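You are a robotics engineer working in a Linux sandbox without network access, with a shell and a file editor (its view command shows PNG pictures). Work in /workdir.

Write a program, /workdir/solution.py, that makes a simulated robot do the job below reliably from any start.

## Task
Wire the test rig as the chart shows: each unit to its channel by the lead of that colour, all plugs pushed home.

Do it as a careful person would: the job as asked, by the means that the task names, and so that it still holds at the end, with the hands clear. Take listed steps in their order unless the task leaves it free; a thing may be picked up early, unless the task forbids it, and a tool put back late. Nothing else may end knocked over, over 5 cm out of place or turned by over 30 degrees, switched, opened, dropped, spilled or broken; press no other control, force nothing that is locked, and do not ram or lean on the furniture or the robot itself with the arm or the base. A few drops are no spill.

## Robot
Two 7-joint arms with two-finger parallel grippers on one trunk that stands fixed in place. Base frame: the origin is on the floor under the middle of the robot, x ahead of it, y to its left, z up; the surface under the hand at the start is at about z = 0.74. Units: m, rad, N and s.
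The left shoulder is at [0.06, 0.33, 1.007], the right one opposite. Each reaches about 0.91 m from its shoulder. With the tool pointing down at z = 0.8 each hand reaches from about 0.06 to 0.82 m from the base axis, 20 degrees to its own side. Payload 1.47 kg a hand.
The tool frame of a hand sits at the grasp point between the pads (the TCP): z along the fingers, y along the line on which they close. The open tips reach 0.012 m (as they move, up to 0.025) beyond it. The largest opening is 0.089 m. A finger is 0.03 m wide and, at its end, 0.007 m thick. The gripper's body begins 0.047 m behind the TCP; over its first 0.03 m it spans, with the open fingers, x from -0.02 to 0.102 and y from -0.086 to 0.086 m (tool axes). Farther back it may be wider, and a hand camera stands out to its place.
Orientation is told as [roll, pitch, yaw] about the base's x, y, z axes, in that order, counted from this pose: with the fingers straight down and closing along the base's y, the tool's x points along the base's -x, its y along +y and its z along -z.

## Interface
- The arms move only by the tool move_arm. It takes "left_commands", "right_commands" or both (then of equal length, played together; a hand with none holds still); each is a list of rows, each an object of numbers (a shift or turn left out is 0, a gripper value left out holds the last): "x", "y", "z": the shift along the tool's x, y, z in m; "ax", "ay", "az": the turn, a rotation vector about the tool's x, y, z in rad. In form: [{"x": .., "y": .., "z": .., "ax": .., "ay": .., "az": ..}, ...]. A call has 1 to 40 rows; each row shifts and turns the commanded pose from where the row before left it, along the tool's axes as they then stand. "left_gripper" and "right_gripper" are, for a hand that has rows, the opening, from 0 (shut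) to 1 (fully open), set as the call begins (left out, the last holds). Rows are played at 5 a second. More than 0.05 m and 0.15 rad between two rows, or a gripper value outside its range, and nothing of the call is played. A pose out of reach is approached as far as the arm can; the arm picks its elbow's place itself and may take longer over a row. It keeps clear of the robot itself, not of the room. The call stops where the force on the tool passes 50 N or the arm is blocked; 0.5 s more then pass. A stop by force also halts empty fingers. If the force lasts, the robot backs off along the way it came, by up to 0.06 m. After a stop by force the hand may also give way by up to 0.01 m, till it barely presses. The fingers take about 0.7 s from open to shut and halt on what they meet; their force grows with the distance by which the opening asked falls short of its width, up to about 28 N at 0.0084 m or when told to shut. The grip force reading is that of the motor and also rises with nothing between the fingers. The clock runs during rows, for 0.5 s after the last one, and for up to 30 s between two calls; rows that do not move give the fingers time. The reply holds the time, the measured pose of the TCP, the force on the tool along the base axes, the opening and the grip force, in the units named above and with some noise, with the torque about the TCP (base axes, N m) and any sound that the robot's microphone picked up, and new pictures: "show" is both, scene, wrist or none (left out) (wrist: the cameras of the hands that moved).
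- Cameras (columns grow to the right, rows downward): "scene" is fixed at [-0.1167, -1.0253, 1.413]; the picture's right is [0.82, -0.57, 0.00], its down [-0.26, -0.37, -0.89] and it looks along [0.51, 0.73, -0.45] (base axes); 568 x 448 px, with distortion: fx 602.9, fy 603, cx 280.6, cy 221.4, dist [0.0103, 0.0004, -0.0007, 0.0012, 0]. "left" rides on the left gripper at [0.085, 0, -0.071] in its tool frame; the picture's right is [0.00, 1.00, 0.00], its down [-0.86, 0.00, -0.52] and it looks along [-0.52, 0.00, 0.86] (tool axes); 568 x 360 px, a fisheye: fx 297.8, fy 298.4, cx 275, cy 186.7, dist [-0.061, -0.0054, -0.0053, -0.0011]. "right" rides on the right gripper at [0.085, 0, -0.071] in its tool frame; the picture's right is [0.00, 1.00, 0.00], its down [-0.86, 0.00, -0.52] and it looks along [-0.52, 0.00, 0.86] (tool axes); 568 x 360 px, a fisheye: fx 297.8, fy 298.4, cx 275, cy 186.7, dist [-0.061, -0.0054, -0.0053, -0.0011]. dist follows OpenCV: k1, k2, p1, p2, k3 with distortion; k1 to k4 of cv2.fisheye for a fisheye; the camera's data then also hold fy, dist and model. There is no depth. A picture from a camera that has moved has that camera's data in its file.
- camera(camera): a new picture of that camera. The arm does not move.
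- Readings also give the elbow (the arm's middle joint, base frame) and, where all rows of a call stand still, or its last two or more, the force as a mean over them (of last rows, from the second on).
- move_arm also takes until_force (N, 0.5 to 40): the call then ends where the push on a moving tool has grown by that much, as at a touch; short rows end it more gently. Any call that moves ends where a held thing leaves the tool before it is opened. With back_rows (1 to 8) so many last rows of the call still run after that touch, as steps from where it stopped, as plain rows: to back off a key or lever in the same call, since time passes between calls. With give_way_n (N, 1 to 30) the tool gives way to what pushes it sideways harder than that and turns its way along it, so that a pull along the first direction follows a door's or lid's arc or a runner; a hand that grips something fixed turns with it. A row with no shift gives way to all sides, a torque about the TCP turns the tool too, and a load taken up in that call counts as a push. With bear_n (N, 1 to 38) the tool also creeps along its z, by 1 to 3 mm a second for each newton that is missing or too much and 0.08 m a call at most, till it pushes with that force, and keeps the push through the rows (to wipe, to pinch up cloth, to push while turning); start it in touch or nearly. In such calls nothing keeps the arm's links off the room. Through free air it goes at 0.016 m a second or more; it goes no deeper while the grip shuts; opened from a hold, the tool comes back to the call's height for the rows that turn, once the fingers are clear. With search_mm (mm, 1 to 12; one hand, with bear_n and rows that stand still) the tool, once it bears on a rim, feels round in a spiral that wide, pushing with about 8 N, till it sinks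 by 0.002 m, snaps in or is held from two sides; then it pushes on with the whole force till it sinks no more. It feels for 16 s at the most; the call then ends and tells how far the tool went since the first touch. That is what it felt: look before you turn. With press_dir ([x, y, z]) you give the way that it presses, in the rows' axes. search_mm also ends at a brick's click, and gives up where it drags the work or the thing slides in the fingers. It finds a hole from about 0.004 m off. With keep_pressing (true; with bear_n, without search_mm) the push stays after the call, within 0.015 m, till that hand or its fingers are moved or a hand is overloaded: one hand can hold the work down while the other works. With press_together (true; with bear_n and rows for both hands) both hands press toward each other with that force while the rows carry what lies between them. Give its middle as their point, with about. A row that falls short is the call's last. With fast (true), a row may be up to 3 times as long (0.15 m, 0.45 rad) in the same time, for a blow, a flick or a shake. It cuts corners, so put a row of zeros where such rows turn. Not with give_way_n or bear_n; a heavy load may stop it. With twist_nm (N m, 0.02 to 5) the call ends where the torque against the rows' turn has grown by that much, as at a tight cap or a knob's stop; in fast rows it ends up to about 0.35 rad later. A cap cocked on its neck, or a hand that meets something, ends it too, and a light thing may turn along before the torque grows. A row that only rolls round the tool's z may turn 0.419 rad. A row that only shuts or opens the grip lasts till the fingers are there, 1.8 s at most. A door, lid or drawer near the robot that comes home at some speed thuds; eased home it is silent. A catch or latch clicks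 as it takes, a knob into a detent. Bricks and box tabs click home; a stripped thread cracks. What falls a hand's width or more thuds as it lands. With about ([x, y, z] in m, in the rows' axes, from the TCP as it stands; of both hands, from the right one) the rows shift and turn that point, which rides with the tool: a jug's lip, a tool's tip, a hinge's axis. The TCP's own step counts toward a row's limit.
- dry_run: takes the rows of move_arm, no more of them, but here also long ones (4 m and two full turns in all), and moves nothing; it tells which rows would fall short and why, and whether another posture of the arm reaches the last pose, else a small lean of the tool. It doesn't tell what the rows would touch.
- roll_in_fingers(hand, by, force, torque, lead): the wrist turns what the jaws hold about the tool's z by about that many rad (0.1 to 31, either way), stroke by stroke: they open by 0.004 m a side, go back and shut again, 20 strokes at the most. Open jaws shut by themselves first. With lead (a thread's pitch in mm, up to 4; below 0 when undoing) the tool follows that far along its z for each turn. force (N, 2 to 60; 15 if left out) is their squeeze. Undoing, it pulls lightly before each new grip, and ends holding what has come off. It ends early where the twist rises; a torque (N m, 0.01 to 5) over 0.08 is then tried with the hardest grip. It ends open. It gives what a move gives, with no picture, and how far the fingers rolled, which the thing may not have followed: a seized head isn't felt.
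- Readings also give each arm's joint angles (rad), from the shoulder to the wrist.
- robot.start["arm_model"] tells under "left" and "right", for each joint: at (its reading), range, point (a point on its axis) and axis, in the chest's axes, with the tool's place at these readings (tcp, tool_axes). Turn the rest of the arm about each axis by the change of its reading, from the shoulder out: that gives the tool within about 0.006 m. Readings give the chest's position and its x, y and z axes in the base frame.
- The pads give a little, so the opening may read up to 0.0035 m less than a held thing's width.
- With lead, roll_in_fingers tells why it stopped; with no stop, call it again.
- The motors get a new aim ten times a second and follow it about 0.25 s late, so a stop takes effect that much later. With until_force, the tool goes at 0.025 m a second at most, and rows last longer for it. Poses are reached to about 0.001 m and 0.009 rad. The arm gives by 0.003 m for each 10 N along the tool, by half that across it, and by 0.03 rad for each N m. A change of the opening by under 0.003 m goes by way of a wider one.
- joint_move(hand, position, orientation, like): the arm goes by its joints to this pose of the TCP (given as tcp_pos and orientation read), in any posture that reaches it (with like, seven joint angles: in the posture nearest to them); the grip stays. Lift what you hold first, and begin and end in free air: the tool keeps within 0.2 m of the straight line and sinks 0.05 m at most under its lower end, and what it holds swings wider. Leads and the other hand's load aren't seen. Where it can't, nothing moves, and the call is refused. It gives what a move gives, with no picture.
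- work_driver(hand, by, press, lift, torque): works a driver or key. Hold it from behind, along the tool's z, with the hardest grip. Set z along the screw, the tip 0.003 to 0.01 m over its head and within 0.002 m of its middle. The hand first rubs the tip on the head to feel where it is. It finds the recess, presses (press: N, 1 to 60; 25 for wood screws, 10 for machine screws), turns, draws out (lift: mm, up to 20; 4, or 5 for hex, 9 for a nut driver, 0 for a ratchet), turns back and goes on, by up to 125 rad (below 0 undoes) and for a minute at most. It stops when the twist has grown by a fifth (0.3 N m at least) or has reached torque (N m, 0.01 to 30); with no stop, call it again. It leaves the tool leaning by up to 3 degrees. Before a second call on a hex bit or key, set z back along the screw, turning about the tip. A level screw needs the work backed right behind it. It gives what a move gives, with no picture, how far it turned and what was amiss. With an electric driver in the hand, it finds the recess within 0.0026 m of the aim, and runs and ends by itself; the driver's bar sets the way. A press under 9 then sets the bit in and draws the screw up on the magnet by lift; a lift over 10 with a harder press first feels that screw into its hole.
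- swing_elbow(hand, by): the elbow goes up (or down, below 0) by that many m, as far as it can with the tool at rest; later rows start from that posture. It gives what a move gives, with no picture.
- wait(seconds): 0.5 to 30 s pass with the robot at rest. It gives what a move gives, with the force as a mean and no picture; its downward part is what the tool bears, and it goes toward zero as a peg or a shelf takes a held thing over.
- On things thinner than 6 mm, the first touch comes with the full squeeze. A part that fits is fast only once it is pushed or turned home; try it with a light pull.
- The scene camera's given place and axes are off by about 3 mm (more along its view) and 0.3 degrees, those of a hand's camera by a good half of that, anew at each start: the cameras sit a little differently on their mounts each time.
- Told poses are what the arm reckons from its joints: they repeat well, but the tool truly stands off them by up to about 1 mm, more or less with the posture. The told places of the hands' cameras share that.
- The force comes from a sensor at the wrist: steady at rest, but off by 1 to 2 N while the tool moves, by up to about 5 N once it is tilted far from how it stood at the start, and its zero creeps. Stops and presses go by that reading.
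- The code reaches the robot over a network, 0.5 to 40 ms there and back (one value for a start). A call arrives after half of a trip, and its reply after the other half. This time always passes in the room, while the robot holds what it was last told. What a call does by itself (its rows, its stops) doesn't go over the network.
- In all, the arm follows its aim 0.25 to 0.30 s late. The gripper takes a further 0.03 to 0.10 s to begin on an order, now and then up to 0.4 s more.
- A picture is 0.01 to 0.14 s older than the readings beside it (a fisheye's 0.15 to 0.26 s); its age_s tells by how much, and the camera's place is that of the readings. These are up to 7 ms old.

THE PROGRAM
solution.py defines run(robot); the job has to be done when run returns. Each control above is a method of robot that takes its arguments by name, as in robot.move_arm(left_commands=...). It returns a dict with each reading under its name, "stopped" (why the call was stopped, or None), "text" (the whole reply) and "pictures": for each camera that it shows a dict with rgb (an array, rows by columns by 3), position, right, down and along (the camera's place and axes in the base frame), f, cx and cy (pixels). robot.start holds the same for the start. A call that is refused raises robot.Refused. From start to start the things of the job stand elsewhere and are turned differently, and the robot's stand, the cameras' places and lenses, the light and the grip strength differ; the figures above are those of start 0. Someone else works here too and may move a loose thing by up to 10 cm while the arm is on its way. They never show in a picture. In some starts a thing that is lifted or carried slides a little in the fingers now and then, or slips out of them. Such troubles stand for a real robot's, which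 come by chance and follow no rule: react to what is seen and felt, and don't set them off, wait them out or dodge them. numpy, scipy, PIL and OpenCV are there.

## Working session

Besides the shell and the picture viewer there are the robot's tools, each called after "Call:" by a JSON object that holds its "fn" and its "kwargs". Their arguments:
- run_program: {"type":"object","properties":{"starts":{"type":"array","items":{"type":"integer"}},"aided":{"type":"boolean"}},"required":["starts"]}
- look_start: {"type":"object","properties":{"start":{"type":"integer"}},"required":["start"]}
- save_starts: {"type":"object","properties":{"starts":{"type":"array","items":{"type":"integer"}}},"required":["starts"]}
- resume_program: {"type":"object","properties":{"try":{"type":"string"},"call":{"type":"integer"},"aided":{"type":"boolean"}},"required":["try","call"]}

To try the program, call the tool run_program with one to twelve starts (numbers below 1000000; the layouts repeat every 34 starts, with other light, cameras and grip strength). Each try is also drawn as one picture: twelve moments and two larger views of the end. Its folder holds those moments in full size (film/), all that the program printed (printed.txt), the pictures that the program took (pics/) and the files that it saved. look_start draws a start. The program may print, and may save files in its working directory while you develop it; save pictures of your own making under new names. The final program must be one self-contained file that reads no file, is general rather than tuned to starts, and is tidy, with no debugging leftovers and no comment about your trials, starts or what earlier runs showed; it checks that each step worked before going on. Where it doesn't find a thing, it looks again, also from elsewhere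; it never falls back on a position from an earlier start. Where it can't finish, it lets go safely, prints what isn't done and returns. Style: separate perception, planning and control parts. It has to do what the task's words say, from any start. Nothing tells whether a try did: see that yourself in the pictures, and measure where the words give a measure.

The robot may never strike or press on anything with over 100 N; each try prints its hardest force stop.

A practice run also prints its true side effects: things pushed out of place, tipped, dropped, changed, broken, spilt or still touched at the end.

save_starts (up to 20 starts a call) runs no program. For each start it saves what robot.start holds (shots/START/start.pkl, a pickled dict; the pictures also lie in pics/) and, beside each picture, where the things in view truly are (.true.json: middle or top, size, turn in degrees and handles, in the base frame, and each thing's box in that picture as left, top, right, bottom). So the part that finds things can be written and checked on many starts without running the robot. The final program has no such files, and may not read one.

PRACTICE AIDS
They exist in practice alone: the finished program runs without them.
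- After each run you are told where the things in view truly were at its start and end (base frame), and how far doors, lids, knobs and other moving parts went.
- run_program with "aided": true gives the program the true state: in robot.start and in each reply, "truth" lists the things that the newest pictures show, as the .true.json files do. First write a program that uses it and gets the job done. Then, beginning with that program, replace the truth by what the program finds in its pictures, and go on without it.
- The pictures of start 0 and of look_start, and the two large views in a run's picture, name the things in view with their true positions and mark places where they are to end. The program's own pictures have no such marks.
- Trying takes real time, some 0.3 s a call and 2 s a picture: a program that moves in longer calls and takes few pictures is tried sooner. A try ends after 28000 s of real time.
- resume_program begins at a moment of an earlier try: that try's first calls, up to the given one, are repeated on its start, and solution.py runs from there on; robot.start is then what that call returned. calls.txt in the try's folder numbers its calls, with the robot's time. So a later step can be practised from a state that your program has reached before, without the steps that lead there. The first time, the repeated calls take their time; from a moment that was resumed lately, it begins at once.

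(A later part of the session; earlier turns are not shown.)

```bash
cd /workdir && cat src/22_plugs.py src/24_bench.py
```

```text
# ======================================================================
# Perception: plugs and cables
# ======================================================================

class ColourMaps:
    """For each lead's colour: how strongly a pixel shows it, the pixels that do, and those with a trace of it."""

    HUES = {"red": (0, 21), "yellow": (47, 22), "green": (133, 35), "blue": (224, 24)}

    def __init__(self, rgb):
        image = cv2.GaussianBlur(rgb.astype(np.float32), (0, 0), 0.6)
        top, bottom = image.max(axis=2), image.min(axis=2)
        neutral = image[(top > 50) & (top < 235) & (bottom > 0.78 * top)]
        if len(neutral):
            image = image / np.median(neutral / neutral.mean(axis=1, keepdims=True), axis=0)
        hue, saturation, value = cv2.split(cv2.cvtColor(image, cv2.COLOR_RGB2HSV))
        chroma = saturation * value
        self.strength, self.mask, self.trace = {}, {}, {}
        for colour, (middle, spread) in self.HUES.items():
            off = np.abs((hue - middle + 180) % 360 - 180)
            self.strength[colour] = chroma / (value + DIM) * np.clip(2.5 - 2 * off / spread, 0, 1)
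            self.mask[colour] = (off < spread) & (saturation > (0.45 if colour == "red" else 0.36)) & (chroma > 18)
            self.trace[colour] = ndimage.binary_propagation(
                self.mask[colour], np.ones((3, 3)), (off < spread) & (saturation > 0.22) & (chroma > 14))

    def foreign(self, colour):
        return np.any([self.mask[other] for other in others(colour)], axis=0)


@dataclass(eq=False)
class Plug:
    colour: str
    centre: np.ndarray
    axes: np.ndarray
    quality: float = 0.0

    @property
    def yaw(self):
        return np.arctan2(self.axes[1, 0], self.axes[0, 0])

    def along(self, distance):
        return self.centre + np.asarray(distance)[..., None] * self.axes[:, 0]

    def around(self, offsets):
        """Places given as level offsets ahead and to the left of the plug."""
        return self.centre + offsets @ turned(self.yaw).T

    @property
    def on_edge(self):
        """Whether the cable's twist has rolled the body off its flat side."""
        return np.abs(self.axes[2, 1:]).min() > 0.25


CORNER_RADIUS = 0.0025
DIM = 40
FLAT, ASKEW = (0.01, 0.01, 0, 0, 0, 0.5), (0.01, 0.01, 0.002, 0.3, 0.06, 0.3)
BODY_CORE = np.array(list(itertools.product((-1, 1), repeat=3))) * (
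    np.array([BODY_LENGTH, BODY_WIDTH, BODY_WIDTH]) / 2 - CORNER_RADIUS)


def plug_outline(view, plug):
    """Points on the outline of body and sleeve as the view has it, and their normals (plug's frame)."""
    eye = (view.position - plug.centre) @ plug.axes

    def pixels_of(local):
        return view.project(plug.centre + local @ plug.axes.T).astype(np.float32)

    def outside(local, others):
        hull = cv2.convexHull(pixels_of(others))
        return np.array([cv2.pointPolygonTest(hull, tuple(map(float, p)), True) < -1.5 for p in pixels_of(local)])

    corners = BODY_CORE[cv2.convexHull(pixels_of(BODY_CORE), returnPoints=False).ravel()]
    following = np.roll(corners, -1, axis=0)
    normals = np.cross(corners - eye, following - eye)
    seen_lengths = np.linalg.norm(normals, axis=1) / np.linalg.norm(eye)
    normals = unit(normals) * np.sign((normals * corners).sum(axis=1, keepdims=True))
    body, sleeve = [], []
    for a, b, length, normal, before in zip(corners, following, seen_lengths, normals, np.roll(normals, 1, axis=0)):
        bend = np.arccos(np.clip(normal @ before, -1, 1))
        rounding = [unit(before + share * (normal - before)) for share in shares(bend / 0.4)]
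        body += [(a + CORNER_RADIUS * outward, outward) for outward in rounding]
        body += [(a + share * (b - a) + CORNER_RADIUS * normal, normal) for share in shares(length / 0.0012)]
    across = np.array([0.0, eye[2], -eye[1]]) / np.hypot(eye[1], eye[2])
    for share, normal in itertools.product(np.linspace(0, 1, 9), (across, -across)):
        middle = np.array([-BODY_LENGTH / 2 - share * SLEEVE_LENGTH, 0.0, 0.0])
        sleeve.append((middle + (0.0040 - 0.0015 * share) * normal, normal))
    body, sleeve = np.array(body), np.array(sleeve)
    outline = np.concatenate([body[outside(body[:, 0], sleeve[:, 0])], sleeve[outside(sleeve[:, 0], body[:, 0])]])
    return outline[:, 0], outline[:, 1]


def outline_edges(view, plug, reach):
    """Seek the colour's edge within `reach` pixels of the outline, where no other lead hides it.

    Gives the outline's points, the edges' pixels, the normals in the picture, and which were found.
    """
    local, normals = plug_outline(view, plug)
    pixels = view.project(plug.centre + local @ plug.axes.T)
    outward = view.project(plug.centre + (local + 1e-4 * normals) @ plug.axes.T) - pixels
    outward /= np.linalg.norm(outward, axis=1, keepdims=True)
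    steps = np.arange(-reach - 1, reach + 1.01, 0.25)
    probes = pixels[:, None] + steps[:, None] * outward[:, None]
    strength = view.colours.strength[plug.colour]
    profile = sample(strength, probes)
    fall, steps = profile[:, :-8] - profile[:, 8:], steps[4:-4]
    peak = fall.max(axis=1, keepdims=True)
    weight = np.clip(fall - 0.6 * peak, 0, None) * (np.abs(steps - steps[fall.argmax(axis=1), None]) < 2)
    edges = pixels + outward * (weight @ steps / (weight.sum(axis=1) + 1e-9))[:, None]
    level = np.percentile(sample(strength, view.project(plug.centre + 0.6 * BODY_CORE @ plug.axes.T)), 75)
    found = peak[:, 0] > max(0.14 * level, 0.04)
    hidden = sample(view.colours.foreign(plug.colour), probes).max(axis=1) > 0.5
    plain = view.shows(pixels) & ~hidden
    return local[plain], edges[plain], outward[plain], found[plain]


def fit_plug(views, guess, spread, reaches=(0.004, 0.003, 0.002, 0.001)):
    """Fit a plug's outline to the views.

    spread is how far it may lie from the guess along and about its own axes; 0 holds that axis.
    The last unknown is the width in pixels by which the colour bleeds over the outline.
    """
    spread = np.asarray(spread, float)
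    free = np.flatnonzero(spread)

    def posed(values):
        change = np.zeros(6)
        change[free] = values[:-1] * spread[free]
        return Plug(guess.colour, guess.centre + guess.axes @ change[:3],
                    guess.axes @ Rotation.from_rotvec(change[3:]).as_matrix())

    def misses(values, edge_sets):
        plug = posed(values)
        return np.concatenate([((view.project(plug.centre + local @ plug.axes.T) - edges) * outward).sum(axis=1)[found]
                               for view, (local, edges, outward, found) in zip(views, edge_sets)]) + 0.5 * values[-1]

    values = np.zeros(len(free) + 1)
    scales = [view.focal[0] / np.linalg.norm(guess.centre - view.position) for view in views]
    for reach in reaches:
        edge_sets = [outline_edges(view, posed(values), max(2.5, round(reach * scale)))
                     for view, scale in zip(views, scales)]
        values = least_squares(lambda v: np.concatenate([misses(v, edge_sets) / 0.7, v]),
                               values, loss="soft_l1", max_nfev=12).x
    plug = posed(values)
    plug.quality = (np.abs(misses(values, edge_sets)) < 1.2).sum() / max(45 * len(views), sum(len(e[0]) for e in edge_sets))
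    return plug


def refitted(views, plug):
    """Fit the plug afresh, allowing for it to lie raised, tilted or on an edge."""
    fits = [fit_plug(views, Plug(plug.colour, plug.centre, turned(plug.yaw, 0.0, roll)), ASKEW) for roll in (0.0, 0.5, -0.5)]
    return max(fits, key=lambda fit: fit.quality - 0.03 * fit.on_edge)


def triangulated(views, *plugs):
    """The plug where the views' lines of sight to it meet; that is the last one given if they run alike."""
    lines = [np.eye(3) - np.outer(ray, ray) for ray in (unit(p.centre - v.position) for p, v in zip(plugs, views))]
    shift = np.linalg.solve(sum(lines) + 0.003 * np.eye(3),
                            sum(line @ (plug.centre - plugs[-1].centre) for line, plug in zip(lines, plugs)))
    return Plug(plugs[-1].colour, plugs[-1].centre + shift, plugs[-1].axes)


def on_bench(rig, points):
    out, side = rig.out(points), rig.side(points)
    return (out > -0.002) & (out < 0.40) & (np.abs(side) < 0.45)


def loose_plugs(view, rig, colour, seated):
    """The plugs of a colour that the view shows lying on the bench, best first."""
    cell = 0.001
    out, side = np.mgrid[-0.06:0.36:cell, -0.48:0.48:cell]
    grid = rig.point(out, side, LYING_Z)
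    own = (view.colours.mask[colour] | ndimage.binary_erosion(view.colours.trace[colour])).astype(np.uint8)
    bridged = cv2.morphologyEx(own, cv2.MORPH_CLOSE, np.ones((13, 13), np.uint8)) & view.colours.foreign(colour)
    body = cv2.morphologyEx(own | bridged, cv2.MORPH_CLOSE, np.ones((3, 3), np.uint8))
    depth = cv2.distanceTransform(view.resampled(body, grid), cv2.DIST_L2, 5) * cell
    labels, count = ndimage.label(depth > 0.0058)
    evidence = own + 0.4 * view.colours.foreign(colour).astype(np.float32)
    plugs = []
    for label in range(1, count + 1):
        blob = labels == label
        centre = np.average(grid[blob], axis=0, weights=depth[blob] - 0.005)
        if not on_bench(rig, centre) or any(
                np.linalg.norm(view.on_level(view.project(seated_plug(rig, socket, colour).centre), LYING_Z) - centre) < 0.012
                for socket in seated):
            continue
        yaw = max(np.radians(np.arange(0, 360, 6)), key=lambda a: likeness(view, evidence, centre, a))
        plug = fit_plug([view], Plug(colour, centre, turned(yaw)), FLAT)
        if plug.quality < 0.75:
            plug = refitted([view], plug)
        if plug.quality > 0.55:
            plugs.append(plug)
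    return distinct(sorted(plugs, key=lambda plug: -plug.quality))


def likeness(view, evidence, centre, yaw):
    """How well a plug of that heading explains the colour: on body, sleeve and cable, not beside them."""
    on = [(x, y) for x in (-11, -4, 4, 11) for y in (-5, 5)] + [(x, 0) for x in range(-36, -15, 2)]
    off = [(x, y) for x in (-22, -8, 0, 8) for y in (-13, 13)] + [(x, 0) for x in range(20, 36, 3)]
    on, off = (sample(evidence, view.project(centre + 0.001 * np.array(p) @ turned(yaw)[:, :2].T)) for p in (on, off))
    return on.sum() - 0.7 * off.sum()


def apart(plug, other):
    """Whether two sightings are of different plugs."""
    return plug.colour != other.colour or np.linalg.norm(plug.centre - other.centre) > 0.014


def distinct(plugs):
    kept = []
    for plug in plugs:
        if all(apart(plug, other) for other in kept):
            kept.append(plug)
    return kept


def seated_plug(rig, socket, colour, gap=0.0):
    return Plug(colour, rig.sockets[socket] - rig.inward * (BODY_LENGTH / 2 + gap), turned(rig.yaw))


def socket_gap(view, rig, socket, colour):
    """How far the plug of that colour stands out of the socket; None if the view shows none there."""
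    plug = max((fit_plug([view], seated_plug(rig, socket, colour, gap), (0.01, 0.002, 0, 0.5, 0, 0))
                for gap in (0.0, 0.007, 0.014, 0.021)), key=lambda fit: fit.quality)
    _note(f'gap {socket} {rig.out(plug.centre) - BODY_LENGTH / 2:.4f} q {plug.quality:.2f}')
    return rig.out(plug.centre) - BODY_LENGTH / 2 if plug.quality > 0.4 else None


def snared(view, pose, colour):
    """Whether another lead runs between the fingers of the hand at that pose."""
    gap = np.array([(x, y, -0.012) for x in np.arange(-0.015, 0.02, 0.001) for y in np.arange(-0.007, 0.0071, 0.001)])
    return sample(view.colours.foreign(colour), view.project(pose[:3] + gap @ turned(pose[3]).T)).mean() > 0.03


def cable_under(views, colour, pose):
    """The middle and yaw of that lead's cable where the views have it near the pose, at any height; or None."""
    offsets = np.mgrid[-0.014:0.015:0.002, -0.04:0.04:0.001, 0:0.07:0.002].reshape(3, -1).T
    points = at_height(pose[:3], CABLE_Z) + offsets @ turned(pose[3]).T
    points = points[np.all([sample(view.colours.trace[colour], view.project(points)) > 0.5 for view in views], axis=0)]
    if len(points) < 10:
        return None
    nearest = points[np.linalg.norm(points[:, :2] - pose[:2], axis=1).argmin()]
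    stretch = points[np.linalg.norm(points - nearest, axis=1) < FINGER_WIDTH / 2 + 0.003]
    spread = (stretch - stretch.mean(axis=0)) @ turned(pose[3])[:, :2] @ [1, 1j]
    return stretch.mean(axis=0), pose[3] + np.angle((spread ** 2).sum()) / 2


class Bench:
    """What some views show of the leads: the loose plugs, and where each colour lies."""

    def __init__(self, views, rig, seated):
        self.views = views
        self.plugs, self._places = {}, {}
        for colour in COLOURS:
            sockets = [socket for socket in seated if seated[socket] == colour]
            found = [plug for view in views for plug in loose_plugs(view, rig, colour, sockets)]
            self.plugs[colour] = distinct(sorted(found, key=lambda plug: -plug.quality))[:2 - len(sockets)]
            places = np.concatenate([view.on_level(np.argwhere(view.colours.trace[colour])[:, ::-1], CABLE_Z)
                                     for view in views])
            self._places[colour] = cKDTree(places[on_bench(rig, places)])

    def distance(self, points, colours=COLOURS):
        """How far the points lie from the nearest lead of those colours, up to 0.1 m."""
        flat = points * [1, 1, 0] + CABLE_Z * UP
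        return np.min([np.minimum(self._places[colour].query(flat)[0], 0.1) for colour in colours], axis=0)

    def lies_on(self, plug, start, end, height):
        """Whether another lead lies across that stretch of the plug's axis."""
        points = plug.along(np.arange(start, end, 0.001)) + height * UP
        view = min(self.views, key=lambda view: np.linalg.norm(view.position - plug.centre))
        return sample(view.colours.foreign(plug.colour), view.project(points)).sum() > 1.5

    def side_room(self, plug):
        """How far from the plug's axis the next plug lies, where the fingers would come down."""
        parts = [(other.along(x), BODY_WIDTH / 2 if abs(x) < BODY_LENGTH / 2 else 0.003)
                 for plugs in self.plugs.values() for other in plugs if apart(other, plug)
                 for x in np.arange(-PLUG_TAIL, PIN_TIP, 0.003)]
        offsets = [((point - plug.along(-GRIP_BACK)) @ turned(plug.yaw), radius) for point, radius in parts]
        return min([0.1] + [abs(y) - radius for (x, y, _), radius in offsets if abs(x) < FINGER_WIDTH / 2 + radius / 2])

    def cable_of(self, plug, stride=0.008):
        """Points along the plug's cable, from its sleeve on, as far as it can be followed."""
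        view = self.views[0]
        points = [view.on_level(view.project(plug.along(-PLUG_TAIL)), CABLE_Z)]
        yaw, bends = plug.yaw + np.pi, np.linspace(-0.7, 0.7, 29)
        while len(points) * stride < CABLE_LENGTH:
            ways = np.array([heading(yaw + bend) for bend in bends])
            misses = self.distance(points[-1] + stride * np.array([1.0, 1.5, 2.0])[:, None, None] * ways, [plug.colour])
            best = np.argmin(misses.mean(axis=0) + 0.002 * bends ** 2)
            if misses[:, best].min() > 0.006:
                break
            yaw += bends[best]
            points.append(points[-1] + stride * ways[best])
        return np.array(points)
```

```bash
cd /workdir && cat src/30_plan.py src/40_arms.py
```

```text
# ======================================================================
# Planning
# ======================================================================

SHOULDER = (0.06, 0.33)
CARRY_Z = TABLE_Z + 0.105
LOOP_OUT = 0.165
LANE_OUT = 0.21
FAR = 0.25
YAW_SLACK = 0.35
HAND_OUTLINE = np.array([(0.02, 0.06, 0), (0.02, -0.06, 0), (-0.105, 0.04, 0), (-0.105, -0.04, 0)])
PLUG_AND_FINGERS = np.array([(x, 0, 0) for x in (-0.06, -0.03, 0.0, 0.03)]
                            + [(x, y, 0) for x in (-0.018, 0.004) for y in (-0.014, 0.014)])


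@dataclass
class Grip:
    """How a hand takes a plug. Taken backward, the plug can be turned and laid down, but not plugged in."""
    hand: str
    pose: np.ndarray
    backward: bool


@dataclass
class Carry:
    """Take a plug and bring it into a socket, or lay it down at `goal`. Its mate may trail behind."""
    plug: Plug
    grip: Grip
    trails: bool
    socket: int = None
    goal: np.ndarray = None


@dataclass
class Tug:
    """Take a cable at `grip` and drag it to `goal`."""
    hand: str
    colour: str
    grip: np.ndarray
    goal: np.ndarray


def from_shoulder(hand, position):
    """The level distance and the bearing of a position from the hand's shoulder."""
    x, y = position[0] - SHOULDER[0], position[1] - SIDE[hand] * SHOULDER[1]
    return np.hypot(x, y), np.arctan2(y, x)


def nearer_hand(position):
    return min(HANDS, key=lambda hand: from_shoulder(hand, position)[0])


def stance(rig, hand, position, yaw, slack=0.0):
    """The pose there, within `slack` of that yaw, that the arm reaches clear of the rig; or None."""
    distance, bearing = from_shoulder(hand, position)
    if not 0.22 < distance < 0.69 or -SIDE[hand] * position[1] > position[0] - 0.18:
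        return None
    inward = min(0.55, 1.5 * (0.80 - distance))
    for miss in sorted(np.arange(-slack, slack + 0.01, 0.05), key=abs):
        turn = (SIDE[hand] * (yaw + miss - bearing) + inward) % (2 * np.pi)
        if turn < 4.6 and rig.out(position + HAND_OUTLINE @ turned(yaw + miss).T).min() > 0.002:
            return pose_at(position, bearing + SIDE[hand] * (turn - inward))
    return None


def grip_on(rig, hand, plug, backward=False, slack=YAW_SLACK):
    return stance(rig, hand, at_height(plug.along(-GRIP_BACK), GRIP_Z), plug.yaw + np.pi * backward, slack)


def grip_on_cable(rig, hand, point, yaw):
    return stance(rig, hand, at_height(point, max(GRIP_Z - 0.0005, point[2] + 0.016)), yaw, YAW_SLACK)


def beside(rig, hand, grip):
    """A pose to one side of a grip, from which the hand's camera sees how high the plug lies."""
    poses = [shifted(grip, shift * heading(grip[3] + np.pi / 2)) for shift in (0.07, -0.07, 0.04, -0.04)]
    return next((pose for pose in poses if rig.out(pose[:3]) > 0.05
                 and stance(rig, hand, pose[:3], pose[3]) is not None), grip)


def is_free(bench, plug):
    """Whether the fingers can close on the plug and on nothing else."""
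    return not bench.lies_on(plug, -0.024, 0.011, BODY_WIDTH / 2) and bench.side_room(plug) > 0.020


def carrying_way(rig, start, end, trails):
    """Up, across and down; along the lane where the other plug trails, so that it passes the wired loops."""
    start_above, end_above = at_height(start, CARRY_Z), at_height(shifted(end, -0.01 * rig.inward), CARRY_Z)
    lane = []
    for share, out in ((0.2, LANE_OUT - 0.01), (0.95, LANE_OUT - 0.045)) if trails else ():
        pose = start_above + share * (end_above - start_above)
        lane.append(shifted(pose, rig.inward * (rig.out(pose[:3]) - out)))
    return [start_above, *lane, end_above, end]


class Planner:
    """Chooses the next move from what the bench shows.

    The leads are laid one over the other, never over a loose plug: such a plug is first put
    aside into the lane, the strip of the bench that lies before the loops of the wired leads.
    """

    def __init__(self, rig, wiring, seated, bench, awkward, laid):
        """awkward: places where a grip failed; laid: the colours of the plugs laid down so far."""
        self.rig, self.wiring, self.seated, self.bench = rig, wiring, seated, bench
        self.awkward, self.laid = awkward, laid
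        unfinished = [colour for colour in wiring if self.open_sockets(colour)]
        self.order = min(itertools.permutations(unfinished), key=self.trouble)

    def next_move(self):
        return next((move for colour in self.order for move in self.moves_toward(colour) if move), None)

    def moves_toward(self, colour):
        """The moves that bring a lead on, best first; None stands for one that can't be made."""
        in_way = [plug for other in others(colour) for plug in self.bench.plugs[other]
                  if self.covers(colour, plug) and self.laid.count(other) < 4]
        for plug in sorted(in_way, key=lambda plug: -abs(self.rig.side(plug.centre))):
            yield self.put_aside(plug)
        for plug, socket in self.errands(colour):
            yield self.bring(plug, socket)
        yield self.draw_out(colour)

    def open_sockets(self, colour):
        return [socket for socket in self.wiring[colour] if socket not in self.seated]

    def ends(self, colour):
        """The lead's plugs whose places are known, loose or in their sockets."""
        return self.bench.plugs[colour] + [seated_plug(self.rig, socket, colour)
                                           for socket in self.wiring[colour] if socket in self.seated]

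    def way(self, plug, socket):
        return SOCKET_OFFSETS[socket] - self.rig.side(plug.centre)

    def errands(self, colour):
        """Loose plugs with their sockets, paired and ordered so that neither has to pass the other."""
        plugs = sorted(self.bench.plugs[colour], key=lambda plug: -self.rig.side(plug.centre))
        sockets = self.open_sockets(colour)
        if len(plugs) < 2:
            return [(plug, min(sockets, key=lambda socket: abs(self.way(plug, socket)))) for plug in plugs]
        left, right = zip(plugs, sockets)
        gaps = self.way(plugs[1], sockets[0]), -self.way(plugs[0], sockets[1])
        return [left, right] if (gaps[0] < gaps[1]) == (min(gaps) > 0.05) else [right, left]

    def covers(self, colour, plug, margin=0.0):
        """Whether the wired lead's loop would lie around, on or close to the plug."""
        left, right = SOCKET_OFFSETS[list(self.wiring[colour])]
        across = (self.rig.side(plug.centre) - (left + right) / 2) / ((left - right) / 2 + 0.04 + margin)
        return across ** 4 + (self.rig.out(plug.centre) / (LOOP_OUT + 0.025 + margin)) ** 4 < 1

    def trails_over(self, colour, plug):
        """Whether the lead has to be drawn a long way, and past the plug."""
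        return any(abs(self.way(own, socket)) > FAR and -0.15 < self.way(plug, socket) / self.way(own, socket) < 1
                   for own, socket in self.errands(colour))

    def hindrance(self, plug, colours):
        return sum(self.covers(colour, plug) + 2 * self.trails_over(colour, plug) for colour in colours)

    def trouble(self, order):
        return ([len(self.open_sockets(colour)) for colour in order],
                sum(self.hindrance(plug, order[:k]) for k, colour in enumerate(order) for plug in self.bench.plugs[colour]),
                [sum(abs(self.way(*errand)) for errand in self.errands(colour)) for colour in order])

    def earlier(self, colour):
        return self.order[:self.order.index(colour)]

    def grips(self, plug, *places):
        """The ways to take the plug; first the forward one whose hand best reaches it and the places."""
        if not is_free(self.bench, plug) or self.is_awkward(plug.centre):
            return []
        grips = [Grip(hand, pose, backward) for hand in HANDS for backward in (False, True)
                 if (pose := grip_on(self.rig, hand, plug, backward)) is not None]
        return sorted(grips, key=lambda grip: grip.backward + abs(np.sin(grip.pose[3] - plug.yaw)) + max(
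            abs(from_shoulder(grip.hand, place)[0] - 0.4) for place in (plug.centre, *places)))

    def put_aside(self, plug):
        grips = self.grips(plug)
        side = self.rig.side(plug.centre)
        for grip in grips:
            goal = self.free_spot(plug, grip, side + 0.05 * np.sign(side), [grip.hand])
            if goal is not None:
                return Carry(plug, grip, self.trails(plug, goal), goal=goal)
        return None if grips else self.tug(plug.colour, self.bench.cable_of(plug))

    def bring(self, plug, socket):
        """Plug it in; or, where no one grip can do that, lay it down for a better one."""
        before_socket = self.rig.sockets[socket] - 0.023 * self.rig.inward
        takers = [hand for hand in HANDS if stance(self.rig, hand, before_socket, self.rig.yaw) is not None]
        grips = self.grips(plug, before_socket)
        for grip in grips:
            if grip.hand in takers and not grip.backward:
                return Carry(plug, grip, self.trails(plug, before_socket), socket)
        for grip in grips if takers else ():
            goal = self.free_spot(plug, grip, SOCKET_OFFSETS[socket] - self.way(plug, socket) / 3, takers)
            if goal is not None:
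                return Carry(plug, grip, self.trails(plug, goal), goal=goal)
        return self.tug(plug.colour, self.bench.cable_of(plug))

    def trails(self, plug, goal):
        return any(np.linalg.norm(mate.centre - goal[:3]) > CABLE_LENGTH
                   for mate in self.bench.plugs[plug.colour] if mate is not plug)

    def is_awkward(self, place):
        return any(np.linalg.norm((place - other)[:2]) < 0.01 for other in self.awkward)

    def tethered(self, colour, point, length):
        """Whether so much cable would be too short between the point and the lead's plug in its socket."""
        return any(np.linalg.norm(point - (self.rig.sockets[socket] - 0.07 * self.rig.inward)) > length - 0.06
                   for socket in self.wiring[colour] if socket in self.seated)

    def drawback(self, spot, own=()):
        """What speaks against a plug lying so: little room to other leads and to `own` points, or being in the way."""
        outline = spot.around(PLUG_AND_FINGERS)
        room = min([0.025, *self.bench.distance(outline, others(spot.colour)),
                    *np.linalg.norm(outline[:, None, :2] - np.reshape(own, (-1, 3))[:, :2], axis=2).min(axis=0)])
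        return 0.003 * self.hindrance(spot, self.earlier(spot.colour)) - room

    def free_spot(self, plug, grip, side, takers):
        """The pose for laying a plug down about that far to the left, where each of the takers can get it."""
        mates = [end for end in self.ends(plug.colour) if end is not plug]
        own = np.array([point for mate in mates
                        for point in (mate.centre, mate.along(PIN_TIP), *self.bench.cable_of(mate)[:20])])
        near = self.rig.point(LANE_OUT, side, LYING_Z)
        spots = [Plug(plug.colour, self.rig.point(out, side, LYING_Z), turned(self.rig.yaw))
                 for out in np.arange(0.09, 0.23, 0.015) for side in np.arange(-0.37, 0.375, 0.01)]
        spots = [spot for spot in spots if not any(self.covers(colour, spot, 0.015) for colour in self.earlier(plug.colour))
                 and not self.tethered(plug.colour, spot.along(-0.05), CABLE_LENGTH)]

        def cost(spot):
            passes = sum((spot.centre - mate.centre) @ self.rig.leftward * ((plug.centre - mate.centre) @ self.rig.leftward) < 0
                         for mate in mates)
            return 0.04 * np.linalg.norm(spot.centre - near) + self.drawback(spot, own) + 0.01 * passes

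        for spot in sorted(spots, key=cost):
            pose = grip_on(self.rig, grip.hand, spot, grip.backward, slack=0.0)
            if pose is not None and all(grip_on(self.rig, hand, spot, slack=0.0) is not None for hand in takers):
                return pose
        return None

    def draw_out(self, colour):
        """Where a plug isn't to be seen, follow the cable from its mate and tug at the far end."""
        ends = self.ends(colour)
        return self.tug(colour, self.bench.cable_of(ends[0])[::-1]) if len(ends) == 1 else None

    def tug(self, colour, cable):
        """Drag the plug at the cable's start into the clear, by a free stretch of that cable."""
        lengths = np.cumsum(np.linalg.norm(np.diff(cable, axis=0, prepend=cable[:1]), axis=1))
        room = np.minimum(self.bench.distance(cable, others(colour)), 0.025)
        usable = [k for k in range(2, len(cable) - 1) if lengths[k] < 0.16 and room[k] > 0.012
                  and self.rig.out(cable[k]) < BENCH_DEPTH - 0.01 and not self.is_awkward(cable[k])]
        for k in sorted(usable, key=lambda k: 0.1 * lengths[k] - room[k]):
            toward = cable[k - 1] - cable[k + 1]
            yaw = np.arctan2(toward[1], toward[0])
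            for hand, flip in itertools.product(sorted(HANDS, key=lambda h: from_shoulder(h, cable[k])[0]), (0, np.pi)):
                grip = grip_on_cable(self.rig, hand, cable[k], yaw + flip)
                goal = None if grip is None else self.tug_goal(colour, hand, grip, cable[0], lengths[k], yaw)
                if goal is not None:
                    return Tug(hand, colour, grip, goal)
        return None

    def tug_goal(self, colour, hand, grip, tail, length, yaw):
        """The pose to which the hand drags the cable, `length` behind the plug's tail; or None."""
        options = []
        for turn, drag in itertools.product(np.arange(-2.4, 2.5, 0.3), (0.05, 0.08, 0.11, 0.14)):
            plug = Plug(colour, tail + (PLUG_TAIL - drag) * heading(yaw + turn), turned(yaw + turn))
            place = at_height(plug.along(-PLUG_TAIL - length), GRIP_Z)
            goal = stance(self.rig, hand, place, grip[3] + turn, 1.0)
            if (goal is not None and abs(goal[3] - grip[3] - turn) < 1.1
                    and all(0.06 < self.rig.out(p) < most and abs(self.rig.side(p)) < 0.40
                            for p, most in ((plug.centre, 0.235), (place, BENCH_DEPTH + 0.02)))
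                    and not self.tethered(colour, place, CABLE_LENGTH - length)
                    and any(grip_on(self.rig, h, plug, slack=0.0) is not None for h in HANDS)):
                options.append((0.004 * abs(turn) + 0.05 * drag + self.drawback(plug), goal))
        return min(options, key=lambda option: option[0])[1] if options else None


# ======================================================================
# Control: the arms
# ======================================================================

SWIFT, CARRYING, SLOW, CREEPING = 0.045, 0.022, 0.005, 0.002


class Arms:
    """Moves the hands through poses [x, y, z, yaw, pitch, roll], and keeps the newest readings."""

    def __init__(self, robot):
        self.robot = robot
        self.reading = robot.start
        self.heard = ""
        self.mounts = {hand: np.zeros(6) for hand in HANDS}
        self.aim = {hand: np.zeros(6) for hand in HANDS}
        self.aim = {hand: self.pose(hand) for hand in HANDS}
        self._doubt = {hand: 0.5 for hand in HANDS}

    def pose(self, hand):
        roll, pitch, yaw = self.reading[f"{hand}_orientation"]
        yaw = self.aim[hand][3] + wrapped(yaw - self.aim[hand][3])
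        return np.array([*self.reading[f"{hand}_tcp_pos"], yaw, pitch, roll])

    def opening(self, hand):
        return self.reading[f"{hand}_opening"]

    def force(self, hand):
        return np.array(self.reading[f"{hand}_ft_force"])

    def look(self, hand):
        return View(self.robot.camera(camera=hand)["pictures"][hand], hand, self.mounts[hand])

    def move(self, hand, *poses, **options):
        return self.move_all({hand: poses}, **options)

    def grip(self, hand, opening):
        self.move(hand, opening=opening, rest=1, free=False)

    def unwind(self, hand, pose):
        """Go by the joints to a pose in free air, into a posture far from their ends."""
        inward = -SIDE[hand] * from_shoulder(hand, pose)[1]
        posture = [0.2 + inward, -0.2, -0.2, 1.9, 0.0, 1.5, inward + SIDE[hand] * pose[3] - 3.05]
        try:
            self.reading = self.robot.joint_move(hand=hand, position=pose[:3].tolist(),
                                                 orientation=pose[:2:-1].tolist(), like=list(map(float, posture)))
        except self.robot.Refused as refusal:
            _note(f'refused {refusal}')
            return self.move(hand, pose)
        return self._arrived(hand, pose, True)

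    def move_all(self, ways, step=SWIFT, opening=None, rest=0, free=True, **options):
        """Go through each hand's poses, then rest for some rows. True if nothing cut that short.

        free says that the move ends in free air, so the readings tell where the arm really aims.
        """
        tracks = {hand: self._track(hand, poses, step) for hand, poses in ways.items()}
        count = max(len(track) for track in tracks.values()) - 1 + rest
        for hand, track in tracks.items():
            track += [track[-1]] * (count + 1 - len(track))
            if opening is not None:
                options[f"{hand}_gripper"] = float(min(opening / FULL_OPENING, 1.0))
        self.heard = ""
        for first in range(0, count, 40):
            parts = {hand: track[first:first + 41] for hand, track in tracks.items()}
            self.reading = self.robot.move_arm(
                **{f"{hand}_commands": self._rows(part) for hand, part in parts.items()}, **options)
            self.heard += str(self.reading.get("heard") or "")
            if not all([self._arrived(hand, part[-1], free) for hand, part in parts.items()]):
                return False
        for hand in ways if free else ():
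            self.aim[hand] = self.aim[hand] + self._doubt[hand] * (self.pose(hand) - self.aim[hand])
            self._doubt[hand] = max(0.2, self._doubt[hand] / (1 + self._doubt[hand]))
        return True

    def _arrived(self, hand, goal, free):
        self.aim[hand] = (self.aim[hand] + goal) / 2
        pose = self.pose(hand)
        miss = np.linalg.norm(pose[:3] - goal[:3]) + 0.08 * np.linalg.norm(pose[3:] - goal[3:])
        arrived = not self.reading["stopped"] and miss < (0.008 if free else 0.03)
        self.aim[hand] = goal if arrived else pose
        if not arrived:
            self._doubt[hand] = 0.8
        return arrived

    def _track(self, hand, poses, step):
        track = [self.aim[hand]]
        for goal in poses:
            change = goal - track[-1]
            count = int(np.ceil(max(np.linalg.norm(change[:3]) / step, np.linalg.norm(change[3:]) / 0.13, 1e-6)))
            track += list(np.linspace(track[-1], goal, count + 1)[1:])
        return track

    @staticmethod
    def _rows(track):
        rows = []
        for before, after in zip(track, track[1:]):
            axes = tool_axes(*before[3:])
            shift = (after[:3] - before[:3]) @ axes
            turn = Rotation.from_matrix(axes.T @ tool_axes(*after[3:])).as_rotvec()
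            rows.append(dict(zip(("x", "y", "z", "ax", "ay", "az"), np.round([*shift, *turn], 7).tolist())))
        return rows
```

```bash
cd /workdir && cat src/45_hands.py src/50_job.py
```

```text
# ======================================================================
# Control: taking, laying down and plugging in
# ======================================================================

HOVER_Z = TABLE_Z + 0.105
CLEAR_Z = TABLE_Z + 0.21
LOOKING, TAKING, LETTING_GO, LAYING_DOWN = 0.05, 0.033, 0.028, 0.062
UNDER_FINGERS = np.array([(x, y, 0) for x in (-0.02, -0.012, -0.004, 0.005) for y in (-0.02, -0.012, 0.012, 0.02)])

# A held plug is told by its pin's tip: ahead of, beside and above the grasp point.
USUAL_TIP = np.array([GRIP_BACK + PIN_TIP, 0.0, LYING_Z - GRIP_Z])


class Hand:
    """What one hand can do at the rig."""

    def __init__(self, arms, name, rig):
        self.arms, self.name, self.rig = arms, name, rig

    @property
    def aim(self):
        return self.arms.aim[self.name]

    @property
    def pose(self):
        return self.arms.pose(self.name)

    @property
    def opening(self):
        return self.arms.opening(self.name)

    def move(self, *poses, **options):
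        return self.arms.move(self.name, *poses, **options)

    def feel(self, *poses, force=4, step=SLOW, **options):
        """Go through the poses. False where the hand met something on the way."""
        return self.move(*poses, step=step, until_force=force, free=False, **options)

    def look_from(self, *poses, **options):
        self.move(*poses, rest=2, **options)
        return self.arms.look(self.name)

    def hover(self, pose):
        far = np.linalg.norm(pose[:2] - self.aim[:2]) > 0.15 and self.aim[2] > CLEAR_Z - 0.02
        heights = (CLEAR_Z, HOVER_Z) if far else (HOVER_Z,)
        return self.look_from(*(at_height(pose, z) for z in heights), opening=LOOKING)

    def let_go(self, opening=LETTING_GO):
        """Open the fingers and rise. If a cable has caught on them, slacken it and turn out of it."""
        self.arms.grip(self.name, max(opening, self.opening + 0.003))
        place = pose_at(self.pose[:3], self.aim[3])
        self.move(place, at_height(place, HOVER_Z), step=CARRYING)
        for turn in (0.3, 1.5, 0.3, 2.5):
            clear = pose_at(at_height(place[:3], CLEAR_Z), place[3] + SIDE[self.name] * turn)
            if self.feel(clear, force=6) or not self.arms.reading["stopped"]:
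                return
            _note('HOOKED')
            self.move(at_height(place, HOVER_Z), step=CARRYING, opening=LAYING_DOWN)

    def close_at(self, grip, opening, colour):
        """Come down and shut the fingers. False where they met something too high up, or caught another lead."""
        self.move(at_height(grip, HOVER_Z), shifted(grip, 0.025 * UP), step=0.012, opening=opening)
        if not self.feel(grip):
            if self.aim[2] > grip[2] + 0.006:
                return False
            self.move(shifted(self.aim, 0.001 * UP), free=False)
        self.arms.grip(self.name, 0.0)
        return not snared(self.arms.look(self.name), self.pose, colour)

    def take(self, plug, grip, bench):
        """Take the plug by its body. Gives its tip's place in the hand, or None with the hand empty and clear."""
        opening = float(np.clip(2 * (bench.side_room(plug) - 0.011), 0.021, TAKING))
        over_cable = bench.distance(plug.around(UNDER_FINGERS), others(plug.colour)).min() < 0.006
        raised = max(plug.centre[2] - LYING_Z - 0.002, 0.0035 if over_cable else 0.0)
        closed = self.close_at(shifted(grip, raised * UP), opening, plug.colour)
        _note(f'closed {closed} opening {self.opening} z {self.pose[2]} raised {raised:.4f} pre {opening:.3f}')
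        if not closed or not -0.002 < self.opening - BODY_WIDTH < (0.006 if plug.on_edge else 0.002):
            self.let_go()
            return None
        ahead = heading(self.pose[3])
        tip_z = plug.along(PIN_TIP)[2]
        tip_z = LYING_Z + 0.0003 if abs(tip_z - LYING_Z) < 0.002 else tip_z
        tip = np.array([(plug.centre - self.pose[:3]) @ ahead + PIN_TIP, 0.0, tip_z - self.pose[2]])
        if bench.lies_on(plug, 0.011, PIN_TIP + 0.004, 0.004):
            _note('slide back')
            self.feel(shifted(self.aim, 0.002 * UP - 0.04 * heading(plug.yaw)), force=8)
        return tip

    def carry(self, goal, trails=False):
        """False where the plug slipped or the hand didn't get there."""
        arrived = self.move(*carrying_way(self.rig, self.aim, goal, trails), step=CARRYING, rest=1)
        _note('carried' if arrived and self.opening > 0.01 else f'CARRY FAILED opening {self.opening} {self.arms.reading["stopped"]}')
        return arrived and self.opening > 0.01

    def lay_down(self, goal, trails=False):
        self.carry(shifted(goal, 0.015 * UP), trails)
        self.set_down()

    def set_down(self):
        """Lower what the fingers still hold to the bench, and open wide, so that its cable can't wedge it in them."""
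        if self.opening > 0.002:
            place = shifted(self.aim, min(self.rig.out(self.aim[:3]) - 0.09, 0.0) * self.rig.inward)
            self.move(at_height(place, GRIP_Z + 0.015), step=CARRYING)
            self.feel(at_height(self.aim, GRIP_Z))
        self.let_go(LAYING_DOWN)

    def tug(self, grip, goal, colour):
        """Drag a lead along the bench by its cable. False if the fingers didn't get it, or it stuck."""
        dragged = self.close_at(grip, 0.018, colour) and 0.0008 < self.opening < 0.009
        _note(f'tug caught {dragged} {self.opening}')
        if dragged:
            dragged = self.feel(shifted(self.aim, 0.01 * UP), shifted(goal, 0.02 * UP), force=10)
            _note(f'tug dragged {dragged} {self.arms.reading["stopped"]}')
            self.feel(at_height(self.aim, GRIP_Z + 0.004))
        self.let_go()
        return dragged

    def facing(self, socket, tip, depth):
        """The pose at which the pin's tip is that deep in the socket."""
        return pose_at(self.rig.sockets[socket] + depth * self.rig.inward - turned(self.rig.yaw) @ tip, self.rig.yaw)

    def depth(self, tip):
        return tip[0] - self.rig.out(self.pose[:3])

    def plug_in(self, socket, colour, tip):
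        """From just before the socket: find the hole and push the plug home; else draw it back."""
        self.move(self.facing(socket, tip, -0.006), step=SLOW, rest=2)
        idle = self.arms.force(self.name)
        if not self.feel(self.facing(socket, tip, 0.016), force=6, step=CREEPING) and self.depth(tip) < 0.007:
            _note(f'touch {self.depth(tip):.4f}')
            self.move(rest=2, bear_n=9, press_dir=[-1, 0, 0], search_mm=7, free=False)
            _note(f'searched {self.depth(tip):.4f} {self.arms.heard}')
        if self.depth(tip) > 0.005 and self.push_home(tip, idle):
            return True
        if self.depth(tip) > 0.014 and self.push_again(socket, colour):
            return True
        self.feel(shifted(self.aim, -0.045 * self.rig.inward), force=30)
        return False

    def push_home(self, tip, idle):
        """Push till the plug has snapped in and goes no deeper. idle is the force's reading in free air.

        The arm bends under the push, which would bind the pin: so each step yields to the
        side force and sets the hand square again.
        """
        snapped, square = "snap" in self.arms.heard, np.array([self.rig.yaw, 0.0, 0.0])
        for _ in range(20):
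            force = self.arms.force(self.name) - idle
            push, depth = -force @ self.rig.inward, self.depth(tip)
            step = shifted(self.aim, 0.003 * self.rig.inward + 0.0003 * (force + push * self.rig.inward))
            step[3:] += np.clip(0.6 * (square - self.pose[3:]), -0.015, 0.015)
            self.move(step, rest=1, free=False)
            snapped = snapped or "snap" in self.arms.heard
            _note(f'step {self.depth(tip):.4f} {(self.arms.force(self.name) - idle).round(1)} {self.arms.heard}')
            stuck = self.depth(tip) - depth < 0.001 and push > (8 if snapped else 26)
            if stuck or self.rig.out(self.pose[:3]) < FINGER_WIDTH / 2 + 0.003:
                break
        _note(f'pushed depth {self.depth(tip):.4f} {"snap" if snapped else ""} force {self.arms.force(self.name)}')
        self.move(pose_at(self.pose[:3], self.rig.yaw), step=SLOW, free=False)
        return snapped

    def push_again(self, socket, colour):
        """Open the fingers at a plug that stands out of its socket, see how far, take it anew and push it home."""
        self.arms.grip(self.name, LETTING_GO)
        behind = self.facing(socket, USUAL_TIP, 0.0)
        self.feel(behind)
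        gap = socket_gap(self.look_from(), self.rig, socket, colour)
        _note(f'REGRIP {gap}')
        self.feel(self.facing(socket, USUAL_TIP, PIN_LENGTH - (0.015 if gap is None else gap)), rest=2)
        idle = self.arms.force(self.name)
        self.arms.grip(self.name, 0.0)
        return self.opening > 0.01 and self.push_home(USUAL_TIP, idle)

    def reseat(self, socket, colour):
        above = at_height(self.facing(socket, USUAL_TIP, 0.02), HOVER_Z)
        self.move(at_height(above, CLEAR_Z), above, opening=LETTING_GO)
        if self.feel(self.facing(socket, USUAL_TIP, 0.02)):
            self.push_again(socket, colour)
        self.let_go()


# ======================================================================
# The job
# ======================================================================

# Viewpoints as (out, side, z, pitch) at the rig; those of the survey are mirrored for the right hand, with a yaw.
SURVEY = (((0.08, 0.20, 0.89, -0.3), -0.3), ((0.06, 0.235, 0.87, -0.5), 0.0),
          ((0.055, 0.18, 0.82, 0.0), 0.0), ((0.07, 0.17, 0.86, -0.2), 0.6))
CHANNEL_VIEW = (0.09, 0.0, 0.92, -0.5)
CHART_VIEWS = ((0.07, 0.0, 1.02, -0.8), (0.05, 0.07, 1.04, -0.75), (0.05, -0.07, 1.04, -0.75), (0.02, 0.0, 1.0, -0.85))
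INSPECTION = ((0.03, 0.2), (0.08, 0.0))
SOCKET_GROUPS = ((0, 1), (2, 3, 4, 5), (6, 7))
MOST_MOVES = 45


class Unfinished(Exception):
    """The job can't go on."""


class Job:
    def __init__(self, robot):
        self.arms = Arms(robot)
        self.views = [View(robot.start["pictures"][hand], hand) for hand in HANDS]
        self.rig = self.wiring = self.hand = None
        self.seated, self.pressed, self.awkward, self.laid = {}, set(), [], []

    def do(self):
        self.find_rig()
        self.survey()
        self.read_chart()
        for _ in range(MOST_MOVES):
            if len(self.seated) < len(SOCKET_OFFSETS):
                self.make_move()
            elif self.inspect():
                return
        raise Unfinished("it didn't work in many tries")

    def find_rig(self):
        self.rig = locate_rig(self.views)
        for x, pitch in ((0.38, 0.0), (0.45, -0.2), (0.38, -0.4)):
            if self.rig is None:
                self.arms.move_all({hand: [pose_at((x, SIDE[hand] * 0.2, 1.0), 0.0, pitch)] for hand in HANDS}, rest=2)
                self.views = [self.arms.look(hand) for hand in HANDS]
                self.rig = locate_rig(self.views)
        if self.rig is None:
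            raise Unfinished("the rig isn't to be seen")

    def survey(self):
        """Look at the sockets from close by, to learn just where they are and how the cameras sit."""
        for (out, side, z, pitch), yaw in SURVEY:
            self.arms.move_all({hand: [self.viewpoint(out, SIDE[hand] * side, z, pitch, SIDE[hand] * yaw)]
                                for hand in HANDS}, rest=2)
            self.views += [self.arms.look(hand) for hand in HANDS]
        self.rig, self.arms.mounts = calibrate(self.views, self.rig)
        _note('rig', (self.rig.origin, self.rig.yaw, self.arms.mounts))
        self.views = [View(view.picture, view.hand, self.arms.mounts[view.hand]) for view in self.views]
        self.arms.move_all({hand: [at_height(self.arms.aim[hand], CLEAR_Z)] for hand in HANDS})
        self.use(nearer_hand(self.rig.origin))

    def viewpoint(self, out, side, z, pitch, yaw=0.0):
        return pose_at(self.rig.point(out, side, z), self.rig.yaw + yaw, pitch)

    def read_chart(self):
        self.views.append(self.hand.look_from(self.viewpoint(*CHANNEL_VIEW)))
        for place in CHART_VIEWS:
            self.views.append(self.hand.look_from(self.viewpoint(*place)))
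            self.wiring = read_chart(self.views[-1], self.views, self.rig)
            if self.wiring:
                return
        raise Unfinished("the chart can't be read")

    def withdraw(self, hand):
        if self.arms.aim[hand][2] < CLEAR_Z - 0.01:
            self.arms.move(hand, at_height(self.arms.aim[hand], CLEAR_Z), step=CARRYING)
        self.arms.unwind(hand, pose_at((0.30, SIDE[hand] * 0.47, 1.05), SIDE[hand] * 0.85))

    def use(self, hand):
        """One hand works at a time; the other waits at its own side."""
        if self.hand is None or self.hand.name != hand:
            self.withdraw(next(other for other in HANDS if other != hand))
            self.hand = Hand(self.arms, hand, self.rig)

    def look_over(self):
        """See the whole bench from above, and each half from closer by if a plug is missing."""
        name = self.hand.name
        side = next(side for side in SIDE[name] * np.arange(0.0, 0.5, 0.02)
                    if from_shoulder(name, self.rig.point(0.12, side, 0))[0] < 0.57 or abs(side) > 0.2)
        self.arms.unwind(name, self.viewpoint(0.12, side, 1.05, 0.2))
        bench = Bench([self.hand.look_from(opening=FULL_OPENING)], self.rig, self.seated)
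        for side in SIDE[name] * np.array([0.0, 0.22, -0.22]):
            if sum(map(len, bench.plugs.values())) + len(self.seated) < len(SOCKET_OFFSETS):
                _note('MISSING')
                place = self.viewpoint(0.16, side, 0.96, 0.2)
                self.use(nearer_hand(place))
                bench = Bench(bench.views + [self.hand.look_from(place, opening=FULL_OPENING)], self.rig, self.seated)
        _note('bench ' + str({c: [(round(float(self.rig.out(p.centre)), 3), round(float(self.rig.side(p.centre)), 3), round(float(p.yaw), 2)) for p in ps] for c, ps in bench.plugs.items() if ps}), dict(self.seated))
        return bench

    def make_move(self):
        planner = Planner(self.rig, self.wiring, self.seated, self.look_over(), self.awkward, self.laid)
        move = planner.next_move()
        if move is None:
            if not self.awkward:
                raise Unfinished("no loose plug can be found and reached")
            self.awkward.clear()
            return
        _note(f'MOVE {"".join(c[0] for c in planner.order)} ' + (f'{move.hand} TUG {_at(self.rig, move.grip)}' if isinstance(move, Tug) else f'{move.grip.hand} {"BACK" if move.grip.backward else move.plug.colour} {_at(self.rig, move.grip.pose)}') + f' -> {move.socket if move.goal is None else _at(self.rig, move.goal)}')
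        if isinstance(move, Tug):
            self.tug(move, planner)
        else:
            self.carry(move, planner)

    def close_look(self, plug, grip):
        """See the plug from beside and from above. Gives plug, pose and bench, or None if it can't be taken there."""
        place, views = beside(self.rig, grip.hand, grip.pose), []
        for _ in range(2):
            views.append(self.hand.hover(place))
            bench = Bench(views[-1:], self.rig, self.seated)
            shift, seen = min(((np.linalg.norm(seen.centre - plug.centre), seen) for seen in bench.plugs[plug.colour]),
                              default=(1.0, None), key=lambda pair: pair[0])
            if shift > 0.03:
                _note('not under the hand')
                return None
            plug = refitted(views, triangulated(views, plug, seen)) if len(views) > 1 else seen
            place = grip_on(self.rig, grip.hand, plug, grip.backward)
            if place is None:
                return None
        _note(f'hover q {plug.quality:.2f} room {bench.side_room(plug):.3f} free {is_free(bench, plug) and plug.quality > 0.5}', (plug.colour, plug.centre, plug.axes))
        return (plug, place, bench) if plug.quality > 0.5 and is_free(bench, plug) else None

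    def carry(self, move, planner):
        self.use(move.grip.hand)
        sight = self.close_look(move.plug, move.grip)
        tip = sight and self.hand.take(*sight)
        if tip is None:
            self.awkward.append(move.plug.centre)
            self.hand.move(at_height(self.hand.aim, CLEAR_Z))
        elif move.socket is None:
            self.hand.lay_down(move.goal, move.trails)
            self.laid.append(move.plug.colour)
        elif not self.hand.carry(self.hand.facing(move.socket, tip, -0.012), move.trails):
            self.hand.set_down()
        elif self.hand.plug_in(move.socket, move.plug.colour, tip):
            self.seated[move.socket] = move.plug.colour
            self.hand.let_go()
        else:
            _note(f'INSERT FAILED opening {self.hand.opening}')
            spot = planner.free_spot(move.plug, move.grip, SOCKET_OFFSETS[move.socket], [move.grip.hand])
            self.hand.lay_down(move.grip.pose if spot is None else spot)

    def tug(self, move, planner):
        self.use(move.hand)
        views = [self.hand.hover(place) for place in (beside(self.rig, move.hand, move.grip), move.grip)]
        cable = cable_under(views + planner.bench.views[:1], move.colour, move.grip)
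        pose = cable and grip_on_cable(self.rig, move.hand, *cable)
        _note(f'cable {cable}')
        if pose is None or not self.hand.tug(pose, move.goal, move.colour):
            self.awkward.append(move.grip[:3])
            self.hand.move(at_height(self.hand.aim, CLEAR_Z))

    def inspect(self):
        """Look at every socket, and press on a plug that stands out. True if all were home."""
        all_home = True
        for sockets in SOCKET_GROUPS[::int(SIDE[self.hand.name])]:
            for socket, gap in self.faults_at(sockets).items():
                all_home = False
                if gap is None:
                    del self.seated[socket]
                else:
                    self.hand.reseat(socket, self.seated[socket])
                    self.pressed.add(socket)
        return all_home

    def faults_at(self, sockets):
        """{socket: gap} for those where neither of two views shows the plug home."""
        faults = dict.fromkeys(sockets)
        for out, pitch in INSPECTION:
            if faults:
                place = self.viewpoint(out, SOCKET_OFFSETS[list(faults)].mean(), 0.91, pitch)
                self.use(nearer_hand(place))
                view = self.hand.look_from(at_height(place, CLEAR_Z), place, opening=FULL_OPENING)
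                gaps = {socket: socket_gap(view, self.rig, socket, self.seated[socket]) for socket in faults}
                faults = {socket: gap for socket, gap in gaps.items()
                          if gap is None or gap > (0.003 if socket in self.pressed else 0.002)}
        return faults

    def finish(self):
        """Leave both hands empty and clear."""
        if self.hand and self.hand.opening < LETTING_GO - 0.004:
            self.hand.set_down()
        for hand in HANDS:
            self.withdraw(hand)

    def left_undone(self):
        return [colour for colour in COLOURS if list(self.seated.values()).count(colour) < 2]


def run(robot):
    job = Job(robot)
    try:
        job.do()
        print("All four leads are wired as the chart shows.")
    except (Unfinished, robot.Refused) as reason:
        print(f"Not done: {reason}. Leads not wired: {', '.join(job.left_undone()) or 'none, but a plug stands out'}.")
    job.finish()
```

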